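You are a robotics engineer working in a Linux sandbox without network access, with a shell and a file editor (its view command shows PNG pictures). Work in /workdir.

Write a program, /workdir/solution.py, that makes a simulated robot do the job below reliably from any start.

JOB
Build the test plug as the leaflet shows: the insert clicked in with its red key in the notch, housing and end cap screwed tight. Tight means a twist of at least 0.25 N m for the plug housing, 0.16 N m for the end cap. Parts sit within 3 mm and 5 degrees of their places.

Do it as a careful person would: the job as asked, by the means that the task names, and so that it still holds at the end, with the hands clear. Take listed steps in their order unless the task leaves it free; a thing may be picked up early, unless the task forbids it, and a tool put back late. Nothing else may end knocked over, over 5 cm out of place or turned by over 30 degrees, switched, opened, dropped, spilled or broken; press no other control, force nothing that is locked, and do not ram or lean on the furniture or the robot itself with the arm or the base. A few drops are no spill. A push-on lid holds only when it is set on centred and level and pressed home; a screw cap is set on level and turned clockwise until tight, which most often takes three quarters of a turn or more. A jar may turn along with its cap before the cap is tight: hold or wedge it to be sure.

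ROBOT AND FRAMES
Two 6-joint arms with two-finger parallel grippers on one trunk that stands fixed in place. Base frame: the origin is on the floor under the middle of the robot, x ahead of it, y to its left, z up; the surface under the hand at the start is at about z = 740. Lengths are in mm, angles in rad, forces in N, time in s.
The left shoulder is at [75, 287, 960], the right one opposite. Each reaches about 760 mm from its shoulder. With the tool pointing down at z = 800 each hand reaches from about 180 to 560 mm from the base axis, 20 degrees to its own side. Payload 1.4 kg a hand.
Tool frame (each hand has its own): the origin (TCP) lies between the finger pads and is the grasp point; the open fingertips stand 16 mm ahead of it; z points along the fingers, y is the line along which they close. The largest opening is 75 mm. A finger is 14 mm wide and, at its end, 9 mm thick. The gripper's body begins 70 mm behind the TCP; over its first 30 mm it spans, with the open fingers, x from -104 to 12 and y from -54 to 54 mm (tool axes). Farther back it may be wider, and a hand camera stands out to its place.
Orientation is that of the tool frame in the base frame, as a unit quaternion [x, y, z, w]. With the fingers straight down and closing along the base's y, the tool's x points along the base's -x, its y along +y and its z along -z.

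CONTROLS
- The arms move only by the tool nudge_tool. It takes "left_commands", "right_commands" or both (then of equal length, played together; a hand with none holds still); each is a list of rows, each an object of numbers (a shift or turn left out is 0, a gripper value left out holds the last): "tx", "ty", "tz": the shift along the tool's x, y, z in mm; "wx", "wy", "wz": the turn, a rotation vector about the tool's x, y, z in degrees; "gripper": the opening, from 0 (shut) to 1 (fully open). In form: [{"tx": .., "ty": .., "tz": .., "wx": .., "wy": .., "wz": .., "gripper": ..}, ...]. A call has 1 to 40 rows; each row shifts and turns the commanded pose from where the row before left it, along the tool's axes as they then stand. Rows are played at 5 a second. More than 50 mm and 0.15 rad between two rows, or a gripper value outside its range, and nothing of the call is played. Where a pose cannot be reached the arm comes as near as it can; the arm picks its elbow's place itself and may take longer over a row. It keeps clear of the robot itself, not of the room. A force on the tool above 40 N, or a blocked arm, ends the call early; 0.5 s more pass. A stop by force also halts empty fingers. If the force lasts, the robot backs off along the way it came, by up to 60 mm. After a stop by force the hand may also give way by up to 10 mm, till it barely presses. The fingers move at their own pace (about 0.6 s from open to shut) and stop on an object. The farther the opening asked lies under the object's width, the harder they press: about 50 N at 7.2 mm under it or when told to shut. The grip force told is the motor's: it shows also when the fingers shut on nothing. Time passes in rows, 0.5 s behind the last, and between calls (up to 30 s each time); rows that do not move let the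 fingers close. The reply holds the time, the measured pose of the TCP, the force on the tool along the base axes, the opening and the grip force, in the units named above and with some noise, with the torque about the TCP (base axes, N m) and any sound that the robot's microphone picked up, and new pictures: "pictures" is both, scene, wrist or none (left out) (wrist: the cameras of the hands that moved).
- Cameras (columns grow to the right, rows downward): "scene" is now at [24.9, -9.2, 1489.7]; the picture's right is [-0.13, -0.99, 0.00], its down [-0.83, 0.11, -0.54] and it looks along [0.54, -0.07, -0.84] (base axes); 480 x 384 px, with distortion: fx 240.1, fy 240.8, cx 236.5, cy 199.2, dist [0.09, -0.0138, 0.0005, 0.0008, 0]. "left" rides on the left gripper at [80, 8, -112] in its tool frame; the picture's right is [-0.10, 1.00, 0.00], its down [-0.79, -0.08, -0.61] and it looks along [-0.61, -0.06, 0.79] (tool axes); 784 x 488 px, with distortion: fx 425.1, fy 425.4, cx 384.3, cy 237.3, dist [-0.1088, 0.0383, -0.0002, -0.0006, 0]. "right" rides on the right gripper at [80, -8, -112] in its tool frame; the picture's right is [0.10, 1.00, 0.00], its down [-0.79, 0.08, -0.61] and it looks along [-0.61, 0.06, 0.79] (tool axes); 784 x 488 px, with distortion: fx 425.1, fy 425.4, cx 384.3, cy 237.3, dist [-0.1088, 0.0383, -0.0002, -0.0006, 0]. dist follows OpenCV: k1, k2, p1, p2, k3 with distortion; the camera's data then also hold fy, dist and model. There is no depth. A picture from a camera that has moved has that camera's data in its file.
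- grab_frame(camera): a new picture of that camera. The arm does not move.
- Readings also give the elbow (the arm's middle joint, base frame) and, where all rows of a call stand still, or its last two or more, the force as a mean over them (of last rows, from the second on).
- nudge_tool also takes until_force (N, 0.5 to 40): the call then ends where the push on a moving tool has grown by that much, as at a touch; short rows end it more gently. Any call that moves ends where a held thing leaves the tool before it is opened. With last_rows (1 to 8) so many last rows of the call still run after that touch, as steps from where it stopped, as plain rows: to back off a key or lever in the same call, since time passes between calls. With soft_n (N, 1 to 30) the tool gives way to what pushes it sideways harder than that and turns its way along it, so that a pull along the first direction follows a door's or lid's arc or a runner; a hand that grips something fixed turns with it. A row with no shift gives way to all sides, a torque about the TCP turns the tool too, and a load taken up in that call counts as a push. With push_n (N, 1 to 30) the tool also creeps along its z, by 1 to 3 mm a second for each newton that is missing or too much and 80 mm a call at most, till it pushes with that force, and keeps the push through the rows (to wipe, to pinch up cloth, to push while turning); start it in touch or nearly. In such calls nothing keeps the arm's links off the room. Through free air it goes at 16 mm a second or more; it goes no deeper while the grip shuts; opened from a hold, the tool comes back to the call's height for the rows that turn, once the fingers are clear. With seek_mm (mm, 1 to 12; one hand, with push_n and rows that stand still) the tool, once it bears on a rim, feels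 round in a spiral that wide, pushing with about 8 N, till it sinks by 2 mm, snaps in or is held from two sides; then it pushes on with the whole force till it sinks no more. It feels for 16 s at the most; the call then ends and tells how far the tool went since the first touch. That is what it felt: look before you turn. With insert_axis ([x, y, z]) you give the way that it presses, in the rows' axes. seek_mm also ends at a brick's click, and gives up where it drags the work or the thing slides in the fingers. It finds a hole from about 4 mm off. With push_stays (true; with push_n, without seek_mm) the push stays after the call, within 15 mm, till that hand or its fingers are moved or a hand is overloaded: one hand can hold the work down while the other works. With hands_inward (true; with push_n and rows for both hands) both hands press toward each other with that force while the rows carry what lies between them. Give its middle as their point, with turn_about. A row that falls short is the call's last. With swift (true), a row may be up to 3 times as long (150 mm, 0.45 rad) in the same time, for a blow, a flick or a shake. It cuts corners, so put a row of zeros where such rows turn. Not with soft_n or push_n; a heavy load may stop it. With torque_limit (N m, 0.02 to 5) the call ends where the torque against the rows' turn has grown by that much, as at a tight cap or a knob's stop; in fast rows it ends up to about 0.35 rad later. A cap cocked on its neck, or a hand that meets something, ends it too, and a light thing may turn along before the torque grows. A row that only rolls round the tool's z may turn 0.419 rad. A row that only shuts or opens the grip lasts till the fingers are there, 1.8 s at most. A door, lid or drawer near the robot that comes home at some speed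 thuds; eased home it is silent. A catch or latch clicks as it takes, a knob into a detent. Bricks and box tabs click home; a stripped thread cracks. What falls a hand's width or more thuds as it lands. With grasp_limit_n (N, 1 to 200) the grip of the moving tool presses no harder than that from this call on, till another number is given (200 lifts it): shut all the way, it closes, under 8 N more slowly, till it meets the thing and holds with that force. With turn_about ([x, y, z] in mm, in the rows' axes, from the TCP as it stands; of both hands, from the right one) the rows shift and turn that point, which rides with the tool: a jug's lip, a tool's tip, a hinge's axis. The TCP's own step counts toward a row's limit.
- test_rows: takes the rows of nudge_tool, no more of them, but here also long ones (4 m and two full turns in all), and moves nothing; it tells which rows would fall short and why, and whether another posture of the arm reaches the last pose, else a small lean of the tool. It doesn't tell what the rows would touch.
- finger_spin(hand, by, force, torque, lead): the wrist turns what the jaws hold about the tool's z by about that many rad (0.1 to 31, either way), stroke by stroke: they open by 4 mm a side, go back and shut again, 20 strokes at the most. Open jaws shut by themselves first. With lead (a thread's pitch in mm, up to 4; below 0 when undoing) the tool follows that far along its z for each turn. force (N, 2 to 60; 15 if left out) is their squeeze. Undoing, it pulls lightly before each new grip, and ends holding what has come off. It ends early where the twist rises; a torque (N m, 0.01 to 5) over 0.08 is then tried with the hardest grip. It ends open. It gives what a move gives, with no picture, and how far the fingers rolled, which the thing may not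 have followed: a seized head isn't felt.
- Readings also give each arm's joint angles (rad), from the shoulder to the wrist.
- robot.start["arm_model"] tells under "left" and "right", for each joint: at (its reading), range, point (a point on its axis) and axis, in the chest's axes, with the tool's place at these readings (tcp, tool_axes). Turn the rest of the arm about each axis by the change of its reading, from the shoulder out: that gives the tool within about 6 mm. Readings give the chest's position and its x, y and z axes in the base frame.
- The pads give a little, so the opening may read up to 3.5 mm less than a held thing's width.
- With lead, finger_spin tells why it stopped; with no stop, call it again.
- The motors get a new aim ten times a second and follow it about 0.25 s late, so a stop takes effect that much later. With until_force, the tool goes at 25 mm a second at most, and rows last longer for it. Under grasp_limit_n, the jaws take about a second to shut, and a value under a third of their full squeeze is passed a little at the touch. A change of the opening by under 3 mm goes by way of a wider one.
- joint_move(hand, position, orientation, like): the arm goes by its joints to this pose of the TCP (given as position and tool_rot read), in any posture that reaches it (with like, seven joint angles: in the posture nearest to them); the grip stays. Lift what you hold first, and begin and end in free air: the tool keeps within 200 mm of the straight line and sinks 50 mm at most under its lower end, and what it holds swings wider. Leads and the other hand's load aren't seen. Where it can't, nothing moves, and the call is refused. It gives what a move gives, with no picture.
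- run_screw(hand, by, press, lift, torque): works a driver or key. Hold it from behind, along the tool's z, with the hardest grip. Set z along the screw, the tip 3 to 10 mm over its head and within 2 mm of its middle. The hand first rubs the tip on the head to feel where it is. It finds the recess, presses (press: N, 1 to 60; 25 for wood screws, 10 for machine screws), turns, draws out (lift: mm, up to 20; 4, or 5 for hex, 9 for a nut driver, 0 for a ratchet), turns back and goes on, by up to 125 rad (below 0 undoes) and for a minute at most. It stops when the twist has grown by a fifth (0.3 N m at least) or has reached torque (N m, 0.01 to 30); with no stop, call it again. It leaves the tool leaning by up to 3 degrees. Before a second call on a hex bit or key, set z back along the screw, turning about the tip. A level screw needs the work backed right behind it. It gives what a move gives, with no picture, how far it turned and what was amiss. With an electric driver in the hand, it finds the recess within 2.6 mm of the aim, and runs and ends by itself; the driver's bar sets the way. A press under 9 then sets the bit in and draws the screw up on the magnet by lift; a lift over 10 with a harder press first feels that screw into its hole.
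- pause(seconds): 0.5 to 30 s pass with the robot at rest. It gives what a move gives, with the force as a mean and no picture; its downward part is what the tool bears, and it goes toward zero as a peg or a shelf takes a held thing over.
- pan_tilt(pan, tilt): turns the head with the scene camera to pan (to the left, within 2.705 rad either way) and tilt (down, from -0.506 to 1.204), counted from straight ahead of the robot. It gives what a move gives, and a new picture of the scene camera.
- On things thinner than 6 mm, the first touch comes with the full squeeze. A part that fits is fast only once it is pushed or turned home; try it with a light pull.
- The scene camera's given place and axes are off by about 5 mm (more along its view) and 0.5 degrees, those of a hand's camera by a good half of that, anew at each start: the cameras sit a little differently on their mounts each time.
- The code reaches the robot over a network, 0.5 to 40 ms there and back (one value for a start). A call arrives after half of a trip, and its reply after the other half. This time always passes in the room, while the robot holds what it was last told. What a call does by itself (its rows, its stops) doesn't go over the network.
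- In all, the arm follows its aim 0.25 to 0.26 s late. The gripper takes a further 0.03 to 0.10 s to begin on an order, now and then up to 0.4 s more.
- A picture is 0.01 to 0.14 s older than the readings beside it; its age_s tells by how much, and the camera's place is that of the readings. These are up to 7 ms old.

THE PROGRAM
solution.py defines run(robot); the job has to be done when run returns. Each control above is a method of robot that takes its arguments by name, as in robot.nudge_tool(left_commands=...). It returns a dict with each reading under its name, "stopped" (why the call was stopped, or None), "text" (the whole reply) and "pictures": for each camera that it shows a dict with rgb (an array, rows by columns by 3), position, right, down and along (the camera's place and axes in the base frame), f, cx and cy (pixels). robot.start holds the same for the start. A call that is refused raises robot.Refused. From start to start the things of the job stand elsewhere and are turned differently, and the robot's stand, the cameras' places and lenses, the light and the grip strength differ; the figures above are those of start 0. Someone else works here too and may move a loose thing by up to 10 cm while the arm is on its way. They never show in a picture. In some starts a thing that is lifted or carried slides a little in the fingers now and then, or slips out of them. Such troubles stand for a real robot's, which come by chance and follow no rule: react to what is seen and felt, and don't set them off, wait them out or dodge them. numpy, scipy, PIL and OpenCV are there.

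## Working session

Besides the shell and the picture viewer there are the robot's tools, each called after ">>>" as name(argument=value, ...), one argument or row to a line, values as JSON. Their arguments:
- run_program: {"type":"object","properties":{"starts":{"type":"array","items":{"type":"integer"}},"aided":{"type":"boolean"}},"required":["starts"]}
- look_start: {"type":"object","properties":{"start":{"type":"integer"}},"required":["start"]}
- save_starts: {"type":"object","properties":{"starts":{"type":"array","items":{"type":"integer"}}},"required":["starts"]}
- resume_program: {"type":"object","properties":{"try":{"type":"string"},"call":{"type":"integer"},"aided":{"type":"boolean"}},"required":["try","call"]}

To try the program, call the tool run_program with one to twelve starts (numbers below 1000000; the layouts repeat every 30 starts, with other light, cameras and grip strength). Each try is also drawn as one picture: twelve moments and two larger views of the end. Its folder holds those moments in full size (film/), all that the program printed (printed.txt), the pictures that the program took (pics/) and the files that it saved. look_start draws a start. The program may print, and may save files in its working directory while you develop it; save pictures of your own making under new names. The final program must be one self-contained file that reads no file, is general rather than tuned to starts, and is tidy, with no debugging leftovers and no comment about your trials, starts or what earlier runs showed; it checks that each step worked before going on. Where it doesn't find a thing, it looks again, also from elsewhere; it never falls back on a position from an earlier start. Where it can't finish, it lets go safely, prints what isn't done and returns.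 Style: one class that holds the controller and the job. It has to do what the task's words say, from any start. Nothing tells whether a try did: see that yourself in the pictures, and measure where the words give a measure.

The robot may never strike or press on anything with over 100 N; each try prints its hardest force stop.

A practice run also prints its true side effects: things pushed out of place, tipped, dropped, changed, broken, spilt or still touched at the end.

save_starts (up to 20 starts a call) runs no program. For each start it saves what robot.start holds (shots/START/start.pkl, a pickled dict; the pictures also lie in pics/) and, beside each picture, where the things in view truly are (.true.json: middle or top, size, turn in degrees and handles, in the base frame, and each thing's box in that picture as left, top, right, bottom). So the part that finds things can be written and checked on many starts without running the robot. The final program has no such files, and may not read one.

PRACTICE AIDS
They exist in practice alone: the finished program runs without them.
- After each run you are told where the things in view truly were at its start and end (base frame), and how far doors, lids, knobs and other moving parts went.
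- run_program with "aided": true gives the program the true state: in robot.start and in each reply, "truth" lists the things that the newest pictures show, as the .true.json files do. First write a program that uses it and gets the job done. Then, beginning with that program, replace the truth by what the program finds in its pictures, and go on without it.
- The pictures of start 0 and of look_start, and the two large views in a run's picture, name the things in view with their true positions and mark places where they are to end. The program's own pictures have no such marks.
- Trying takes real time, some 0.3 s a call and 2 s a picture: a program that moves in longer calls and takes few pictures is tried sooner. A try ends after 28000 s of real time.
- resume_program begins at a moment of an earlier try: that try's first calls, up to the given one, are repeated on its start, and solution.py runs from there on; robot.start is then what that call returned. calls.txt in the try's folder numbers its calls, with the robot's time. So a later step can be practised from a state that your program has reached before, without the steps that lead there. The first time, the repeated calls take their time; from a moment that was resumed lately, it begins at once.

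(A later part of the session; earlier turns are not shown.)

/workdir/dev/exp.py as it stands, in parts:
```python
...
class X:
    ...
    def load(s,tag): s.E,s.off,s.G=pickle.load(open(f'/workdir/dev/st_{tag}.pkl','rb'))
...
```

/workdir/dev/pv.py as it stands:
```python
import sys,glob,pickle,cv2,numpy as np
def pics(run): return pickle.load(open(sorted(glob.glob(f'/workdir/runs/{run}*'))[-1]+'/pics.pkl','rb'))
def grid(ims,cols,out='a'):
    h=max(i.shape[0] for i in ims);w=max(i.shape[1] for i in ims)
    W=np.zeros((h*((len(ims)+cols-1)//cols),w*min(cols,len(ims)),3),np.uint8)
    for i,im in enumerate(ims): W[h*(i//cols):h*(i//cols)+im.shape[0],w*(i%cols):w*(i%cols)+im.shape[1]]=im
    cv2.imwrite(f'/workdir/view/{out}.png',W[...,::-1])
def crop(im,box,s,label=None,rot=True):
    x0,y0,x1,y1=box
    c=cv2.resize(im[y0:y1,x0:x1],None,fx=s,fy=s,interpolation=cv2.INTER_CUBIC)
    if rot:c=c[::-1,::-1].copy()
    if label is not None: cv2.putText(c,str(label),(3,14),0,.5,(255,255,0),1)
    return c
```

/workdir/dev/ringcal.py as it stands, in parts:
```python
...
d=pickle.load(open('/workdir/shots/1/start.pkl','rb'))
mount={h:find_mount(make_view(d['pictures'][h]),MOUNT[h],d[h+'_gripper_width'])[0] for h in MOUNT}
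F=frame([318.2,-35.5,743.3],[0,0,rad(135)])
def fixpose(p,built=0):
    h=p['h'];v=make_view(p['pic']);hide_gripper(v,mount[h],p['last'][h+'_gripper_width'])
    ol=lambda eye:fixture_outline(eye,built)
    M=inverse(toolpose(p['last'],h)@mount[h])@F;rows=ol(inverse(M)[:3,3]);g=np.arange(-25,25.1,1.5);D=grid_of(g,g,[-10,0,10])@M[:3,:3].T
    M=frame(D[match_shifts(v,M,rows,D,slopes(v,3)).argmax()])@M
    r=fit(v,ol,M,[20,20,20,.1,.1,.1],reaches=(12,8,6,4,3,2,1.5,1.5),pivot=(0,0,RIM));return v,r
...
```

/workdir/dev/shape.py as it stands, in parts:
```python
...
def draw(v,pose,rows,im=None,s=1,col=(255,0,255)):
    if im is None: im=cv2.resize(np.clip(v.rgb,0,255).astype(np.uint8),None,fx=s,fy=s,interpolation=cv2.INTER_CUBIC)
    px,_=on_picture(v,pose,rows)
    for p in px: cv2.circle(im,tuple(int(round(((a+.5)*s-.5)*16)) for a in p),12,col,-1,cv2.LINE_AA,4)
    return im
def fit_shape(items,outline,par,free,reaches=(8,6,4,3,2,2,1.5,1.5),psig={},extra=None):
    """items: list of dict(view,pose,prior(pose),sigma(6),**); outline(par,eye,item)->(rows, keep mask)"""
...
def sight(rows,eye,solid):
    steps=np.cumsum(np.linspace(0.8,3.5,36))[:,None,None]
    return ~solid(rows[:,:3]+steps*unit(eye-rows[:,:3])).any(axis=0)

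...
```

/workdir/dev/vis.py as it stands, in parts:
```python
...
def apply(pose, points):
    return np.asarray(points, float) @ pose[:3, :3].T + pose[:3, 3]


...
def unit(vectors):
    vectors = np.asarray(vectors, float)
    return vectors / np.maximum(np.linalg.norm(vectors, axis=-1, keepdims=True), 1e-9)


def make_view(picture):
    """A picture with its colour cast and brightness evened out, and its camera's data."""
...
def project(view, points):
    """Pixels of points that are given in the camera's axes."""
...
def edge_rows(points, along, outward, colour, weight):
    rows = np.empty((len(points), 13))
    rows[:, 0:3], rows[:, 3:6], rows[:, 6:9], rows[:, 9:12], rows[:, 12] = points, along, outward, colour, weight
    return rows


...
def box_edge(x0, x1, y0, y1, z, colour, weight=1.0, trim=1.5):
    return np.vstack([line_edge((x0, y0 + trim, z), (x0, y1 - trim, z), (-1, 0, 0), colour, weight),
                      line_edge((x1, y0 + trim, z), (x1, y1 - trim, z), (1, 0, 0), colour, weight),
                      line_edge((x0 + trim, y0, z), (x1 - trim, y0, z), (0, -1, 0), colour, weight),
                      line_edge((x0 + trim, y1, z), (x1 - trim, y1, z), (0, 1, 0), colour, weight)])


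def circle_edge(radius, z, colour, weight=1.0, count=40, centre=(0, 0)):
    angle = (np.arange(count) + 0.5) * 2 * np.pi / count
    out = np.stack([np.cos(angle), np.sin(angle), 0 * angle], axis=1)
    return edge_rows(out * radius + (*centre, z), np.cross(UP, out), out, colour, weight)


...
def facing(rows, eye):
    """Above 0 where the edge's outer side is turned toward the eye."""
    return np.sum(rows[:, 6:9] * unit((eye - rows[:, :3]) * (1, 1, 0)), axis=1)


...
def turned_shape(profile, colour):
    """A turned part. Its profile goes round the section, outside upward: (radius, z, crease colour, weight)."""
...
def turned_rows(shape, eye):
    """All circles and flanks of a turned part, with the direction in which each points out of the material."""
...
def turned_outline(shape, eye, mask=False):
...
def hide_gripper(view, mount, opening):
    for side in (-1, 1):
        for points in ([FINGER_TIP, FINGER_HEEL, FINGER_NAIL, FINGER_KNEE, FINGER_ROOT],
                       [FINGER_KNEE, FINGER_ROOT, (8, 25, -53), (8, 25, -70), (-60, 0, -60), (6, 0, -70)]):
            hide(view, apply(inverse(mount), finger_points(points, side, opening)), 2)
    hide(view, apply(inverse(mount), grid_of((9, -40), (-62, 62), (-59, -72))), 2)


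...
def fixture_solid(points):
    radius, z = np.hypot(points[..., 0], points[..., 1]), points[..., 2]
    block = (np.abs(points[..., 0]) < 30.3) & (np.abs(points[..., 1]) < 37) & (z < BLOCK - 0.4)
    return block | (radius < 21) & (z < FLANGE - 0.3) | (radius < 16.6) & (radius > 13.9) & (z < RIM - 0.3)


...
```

View /workdir/view/a.png

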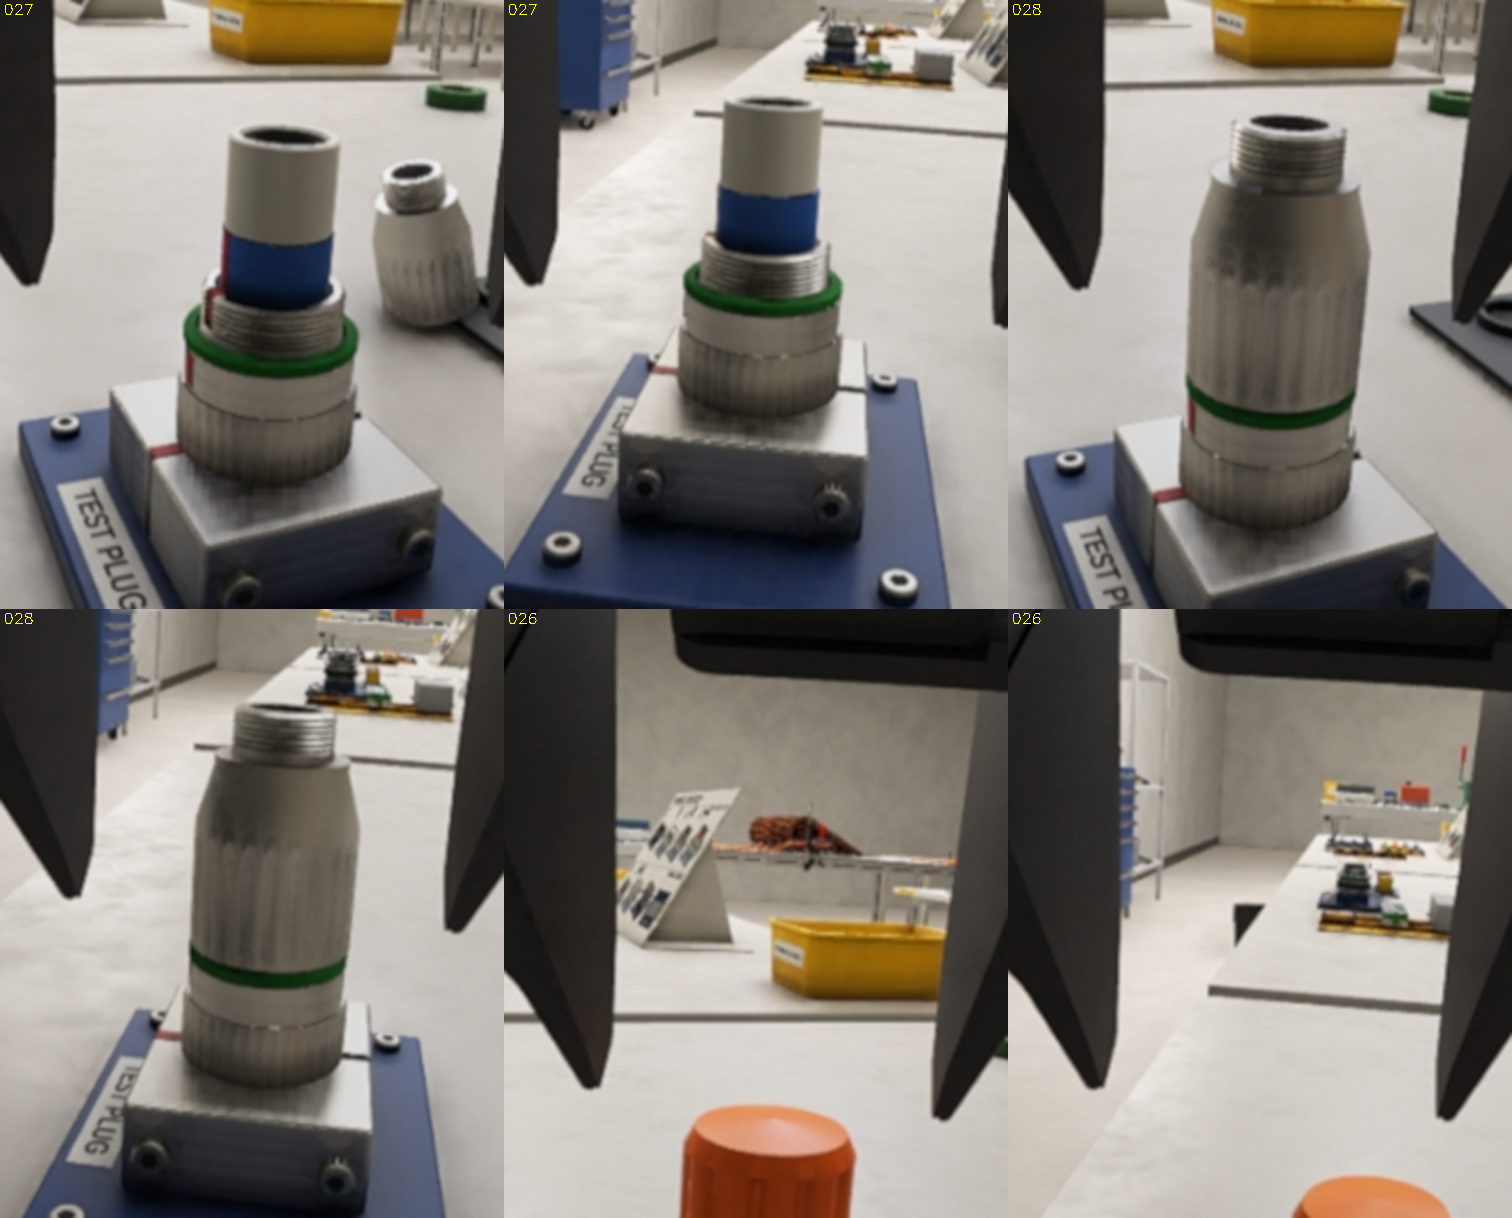

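```bash
cd /workdir; rm -f view/a.png; cat > dev/t1.py <<'EOF'
import sys;sys.path.insert(0,'/workdir/dev')
from pv import *
ims=[]
for k in range(6):
    d=pickle.load(open(f'/workdir/runs/005_start{k}/scene.pkl','rb'))[0]
    p=d['scene'] if 'scene' in d else d['pictures']['scene'] if 'pictures' in d else d
    ims.append(crop(p['rgb'],(70,90,410,350),1.5,k,rot=False))
grid(ims,3)
EOF
python3 dev/t1.py
```

```text
(no output)
```

View /workdir/view/a.png

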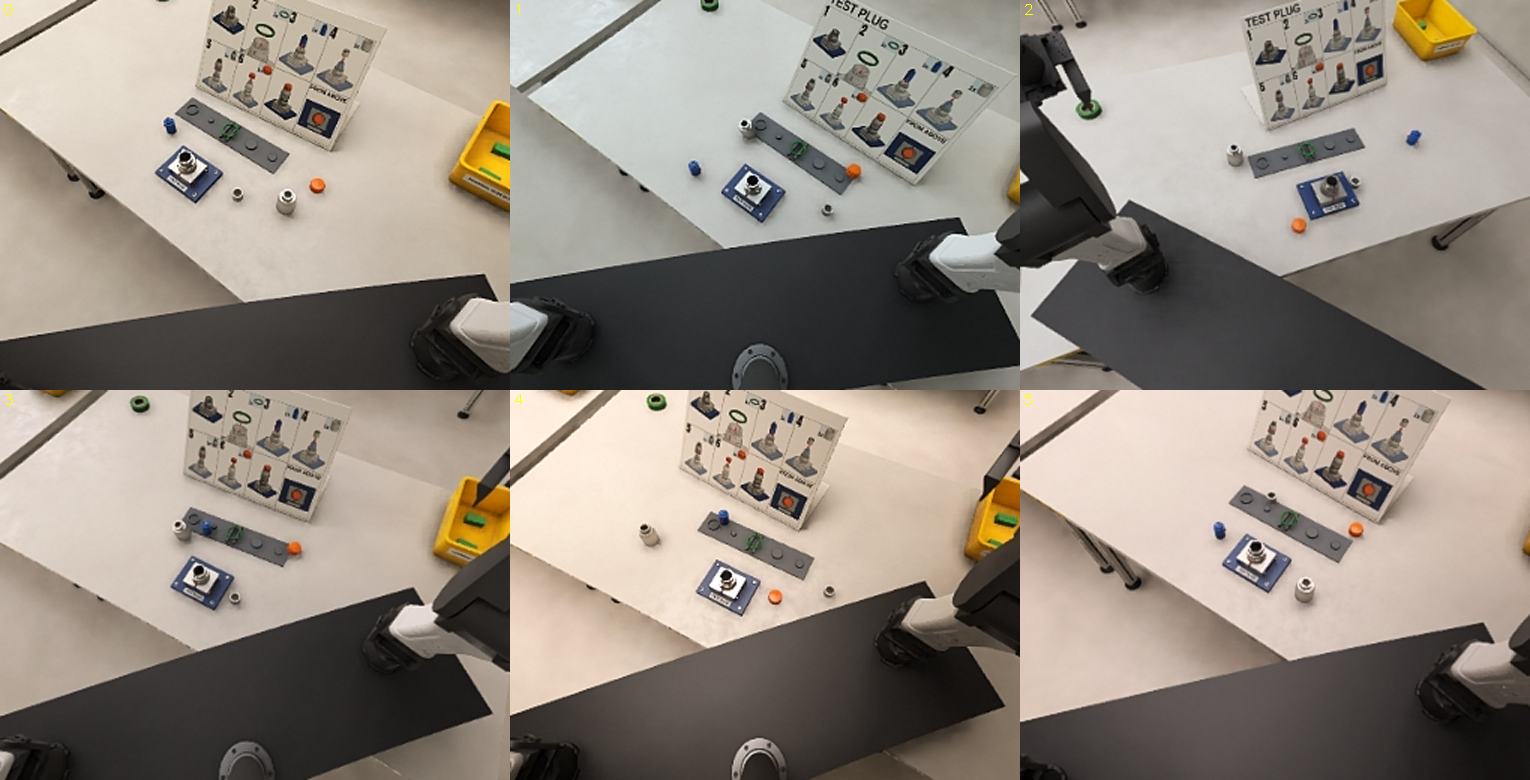

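```bash
cd /workdir; cat > dev/cal.py <<'EOF'
import sys;sys.path.insert(0,'/workdir/dev')
from ringcal import *
import os
SETS=[('ring',pics('011')[:6],0),('insert',pics('015')[:4],98),('sleeve',pics('015')[-4:]+pics('027'),108),('housing',pics('024')[:5]+pics('028'),125),('cap',pics('026')[-9:-3]+[p for p in pics('026') if p['name']=='ccal'][-1:][:0],135)]
if not os.path.exists('/workdir/dev/calposes.pkl'):
    out=[]
    for st,P,b in SETS:
        for p in P:
            v,r=fixpose(p,b);out.append((r.pose,r.score))
    pickle.dump(out,open('/workdir/dev/calposes.pkl','wb'))
poses=pickle.load(open('/workdir/dev/calposes.pkl','rb'));items=[];k=0
for n,(st,P,b) in enumerate(SETS):
    for p in P:
        v=make_view(p['pic']);hide_gripper(v,mount[p['h']],p['last'][p['h']+'_gripper_width']);M,sc=poses[k];k+=1
        if sc>.7: items.append(dict(view=v,pose=M,prior=M,sigma=[10]*3+[.05]*3,stage=n))
print(len(items))
par=dict(px=49.85,py=65,pz=8,pl=3.8,bx=29.9,by=36.2,bz=32.4,l0=34.2,l1=46.5,ly=28.6,lz=8,ox=38.3,oy=53.5,oz=12.45,orad=1.96,rim=71.8,bore=13.6,col=16.8,
  R=19.1,r=2.1,rx=.38,ry=.63,rz=60.3,ir=13,it=86.5,ib=9.25,iz=91.8,ix=0,iy=0,sr=12.5,si=9.9,s0=86.7,s1=108.7,sx=0,sy=0,
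  hr=21,h0=62.7,hk=96,hc=17,hs=112.7,hn=12.4,hi=9,ht=124.7,hx=0,hy=0,cr=16.5,c0=113.2,ck=129.5,ct=15,c1=133.2,cx=0,cy=0)
def shapes(p):
    return dict(insert=(turned_shape([(-1,0,ANY,0),(p['ir'],0,ANY,0),(p['ir'],p['it']-50,ANY,.5),(p['ib'],p['it']-50,ANY,.3),(p['ib'],p['iz']-50,ANY,.5),(-1,p['iz']-50,ANY,0)],BLUE),[p['ix'],p['iy'],50]),
     sleeve=(turned_shape([(p['si'],0,ANY,0),(p['sr'],0,ANY,.5),(p['sr'],p['s1']-p['s0'],ANY,.7),(p['si'],p['s1']-p['s0'],DARK,1.5)],ANY),[p['sx'],p['sy'],p['s0']]),
     housing=(turned_shape([(17,0,ANY,0),(p['hr'],0,ANY,.5),(p['hr'],p['hk']-p['h0'],ANY,0),(p['hc'],p['hs']-p['h0'],ANY,1),(p['hn'],p['hs']-p['h0'],ANY,0),(p['hn'],p['ht']-p['h0'],ANY,1),(p['hi'],p['ht']-p['h0'],ANY,1.5),(p['hi'],46,ANY,0)],ANY),[p['hx'],p['hy'],p['h0']]),
     cap=(turned_shape([(-1,0,ANY,0),(p['cr'],0,ANY,.5),(p['cr'],p['ck']-p['c0'],ANY,.3),(p['ct'],p['c1']-p['c0'],ANY,.7),(-1,p['c1']-p['c0'],ANY,0)],ORANGE),[p['cx'],p['cy'],p['c0']]))
ON=[[],['insert'],['insert','sleeve'],['housing'],['housing','cap']]
cache={}
def ol(p,eye,it):
    key=tuple(p.values())
    if key not in cache: cache[key]=shapes(p)
    S=cache[key];base=it.get('eye') is None or not np.allclose(it['eye'],eye)
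    top=box_edge(-p['px'],p['px'],-p['py'],p['py'],p['pz'],BLUE,1,4);low=box_edge(-p['px'],p['px'],-p['py'],p['py'],p['pl'],BLUE,.15,4);bl=box_edge(-p['bx'],p['bx'],-p['by'],p['by'],p['bz'],NOT_BLUE,.7,2)
    G=[(top,facing(top,eye)<0),(low,facing(low,eye)>0),(bl,facing(bl,eye)<0),(box_edge(p['l0'],p['l1'],-p['ly'],p['ly'],p['lz'],BRIGHT),True)]
    G+=[(circle_edge(p['orad'],p['oz'],DARK,1.5,8,(a*p['ox'],b*p['oy'])),True) for a in(-1,1) for b in(-1,1)]
    if it['stage']==0: G+=[(circle_edge(p['bore'],p['rim'],DARK),True),(circle_edge(p['col'],p['rim'],ANY,.3),True)]
    if it['stage']<3:
        m=circle_edge(p['R'],p['rz'],GREEN,1,40,(p['rx'],p['ry']));ac=unit(np.cross(m[:,3:6],eye-m[:,:3]))
        G+=[(edge_rows(m[:,:3]+s*p['r']*ac,m[:,3:6],s*ac,GREEN,1.),True) for s in(-1,1)]
    for n in ON[it['stage']]:
        sh,o=S[n]
        if base: rows,seen=turned_outline(sh,eye-o,True);it[n]=(rows.copy(),seen,turned_rows(sh,eye-o)[0][:,:3])
        else:
            rows,seen,p0=it[n];rows=rows.copy();new=turned_rows(sh,eye-o)[0]
            if len(new)==len(rows): rows[:,:3]=new[:,:3]
        rows[:,:3]+=o;G+=[(rows,seen&(rows[:,2]>(73 if n=='insert' else 0)))]
    rows=np.vstack([g[0] for g in G])
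    if base:
        keep=np.concatenate([np.broadcast_to(g[1],len(g[0])) for g in G])
        def solid(P):
            o=fixture_solid(P)
            for n in ON[it['stage']]: o=o|S[n][0].solid(P-S[n][1])
            return o
        it['keep']=keep&sight(rows,eye,solid);it['eye']=eye
    return rows,it['keep']
free=[k for k in par if k not in('pz','py')]
par=fit_shape(items,ol,par,free,reaches=(5,4,3,2,2,1.5,1.5))
print([round(i['score'],2) for i in items],np.mean([i['rms'] for i in items]))
pickle.dump((par,[{k:i[k] for k in('pose','rows','stage')} for i in items]),open('/workdir/dev/cal.pkl','wb'))
ims=[]
for i in (7,12,19,24,32,-5,-2,-1):
    it=items[i];im=draw(it['view'],it['pose'],it['rows'],None,3);c=(project(it['view'],apply(it['pose'],[0,0,[62,75,90,100,115][it['stage']]]))*3).astype(int);ims.append(crop(im,(c[0]-190,max(0,c[1]-260),c[0]+190,c[1]+260),1))
grid(ims,4)
EOF
rm -f view/a.png; time python3 dev/cal.py
```

```text
38
{'px': '49.98±0.02', 'pl': '7.48±0.27', 'bx': '29.78±0.04', 'by': '35.92±0.03', 'bz': '32.31±0.09', 'l0': '34.02±0.02', 'l1': '46.27±0.02', 'ly': '28.22±0.03', 'lz': '9.54±0.06', 'ox': '38.07±0.02', 'oy': '53.15±0.02', 'oz': '13.13±0.05', 'orad': '1.77±0.01', 'rim': '72.41±0.09', 'bore': '13.25±0.02', 'col': '16.78±0.06', 'R': '19.03±0.02', 'r': '2.14±0.01', 'rx': '0.24±0.03', 'ry': '0.42±0.03', 'rz': '61.15±0.07', 'ir': '12.96±0.02', 'it': '87.82±0.08', 'ib': '9.20±0.03', 'iz': '92.80±0.12', 'ix': '0.09±0.05', 'iy': '-0.16±0.05', 'sr': '12.57±0.02', 'si': '9.53±0.02', 's0': '87.69±0.08', 's1': '108.73±0.07', 'sx': '0.15±0.05', 'sy': '0.09±0.05', 'hr': '21.02±0.02', 'h0': '63.74±0.12', 'hk': '95.39±0.21', 'hc': '16.99±0.02', 'hs': '112.96±0.12', 'hn': '12.08±0.02', 'hi': '8.93±0.01', 'ht': '125.12±0.11', 'hx': '-0.03±0.04', 'hy': '-0.04±0.04',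 'cr': '16.90±0.03', 'c0': '112.82±0.15', 'ck': '127.99±0.17', 'ct': '15.05±0.03', 'c1': '132.17±0.13', 'cx': '-0.03±0.07', 'cy': '-0.01±0.07'}
[np.float64(0.88), np.float64(0.91), np.float64(0.81), np.float64(0.89), np.float64(0.87), np.float64(0.95), np.float64(0.93), np.float64(0.89), np.float64(0.91), np.float64(0.83), np.float64(0.78), np.float64(0.81), np.float64(0.83), np.float64(0.78), np.float64(0.89), np.float64(0.89), np.float64(0.8), np.float64(0.79), np.float64(0.81), np.float64(0.74), np.float64(0.75), np.float64(0.84), np.float64(0.85), np.float64(0.87), np.float64(0.8), np.float64(0.81), np.float64(0.62), np.float64(0.91), np.float64(0.87), np.float64(0.88), np.float64(0.86), np.float64(0.93), np.float64(0.78), np.float64(0.86), np.float64(0.91), np.float64(0.81), np.float64(0.86), np.float64(0.91)] 0.3114697535467725
real	0m58.089s
user	1m29.557s
sys	0m2.300s
```

View /workdir/view/a.png

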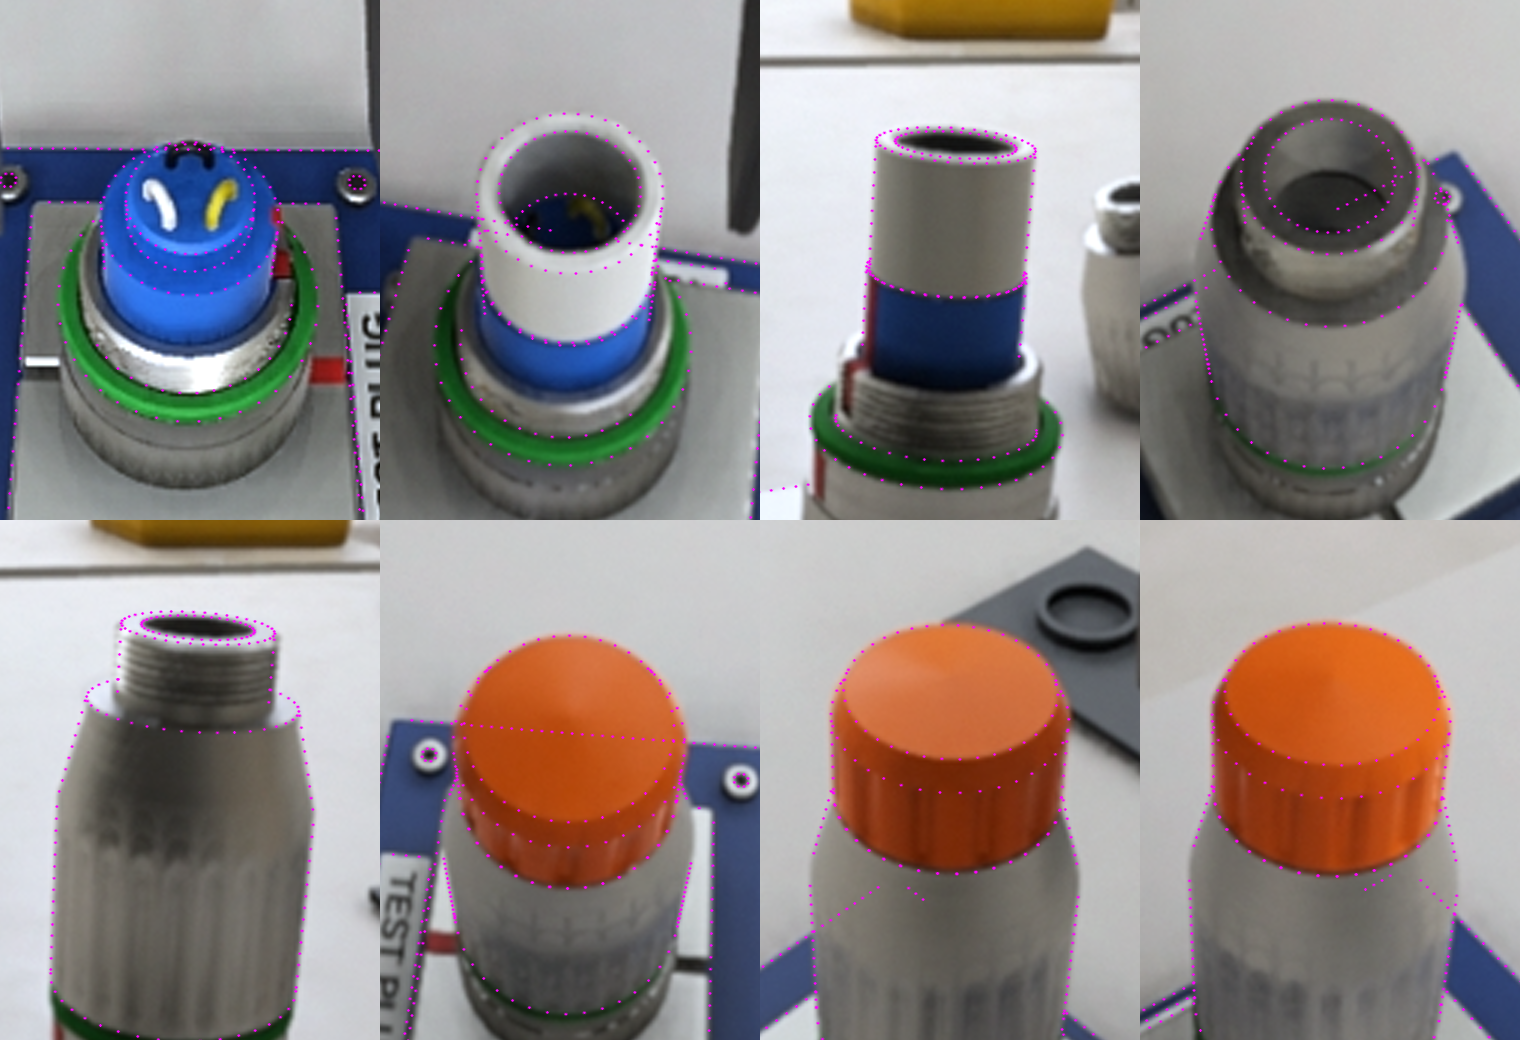

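```bash
cd /workdir && ls && ls dev && wc -l dev/*.py
```

```text
dev
pics
runs
shots
solution.py
start0
view
__pycache__
armerr.py
ba0.py
base0.py
cal.pkl
cal.py
calposes.pkl
exp.py
fing.py
fix.pkl
fixshape.py
geo.py
ins.pkl
kin.py
mont.py
ov.py
parts.py
plant.py
plant2.py
plant3.py
pv.py
ringcal.py
shape.py
st_c_stop.pkl
st_cap_on.pkl
st_cap_over.pkl
st_cap_set.pkl
st_h0.pkl
st_h1.pkl
st_h2.pkl
st_h3.pkl
st_h4.pkl
st_h_stop.pkl
st_housing_on.pkl
st_housing_over.pkl
st_ins_in.pkl
st_ins_look.pkl
st_ins_over.pkl
st_ring_done.pkl
st_ring_over.pkl
st_sleeve_done.pkl
st_sleeve_over.pkl
summ.py
t1.py
t2.py
vis.py
   20 dev/armerr.py
   42 dev/ba0.py
   64 dev/base0.py
   61 dev/cal.py
  166 dev/exp.py
   44 dev/fing.py
   41 dev/fixshape.py
   28 dev/geo.py
   29 dev/kin.py
   27 dev/mont.py
   10 dev/ov.py
   36 dev/parts.py
   12 dev/plant.py
   22 dev/plant2.py
   16 dev/plant3.py
   13 dev/pv.py
   25 dev/ringcal.py
   52 dev/shape.py
   15 dev/summ.py
    8 dev/t1.py
   14 dev/t2.py
  376 dev/vis.py
 1121 total
```

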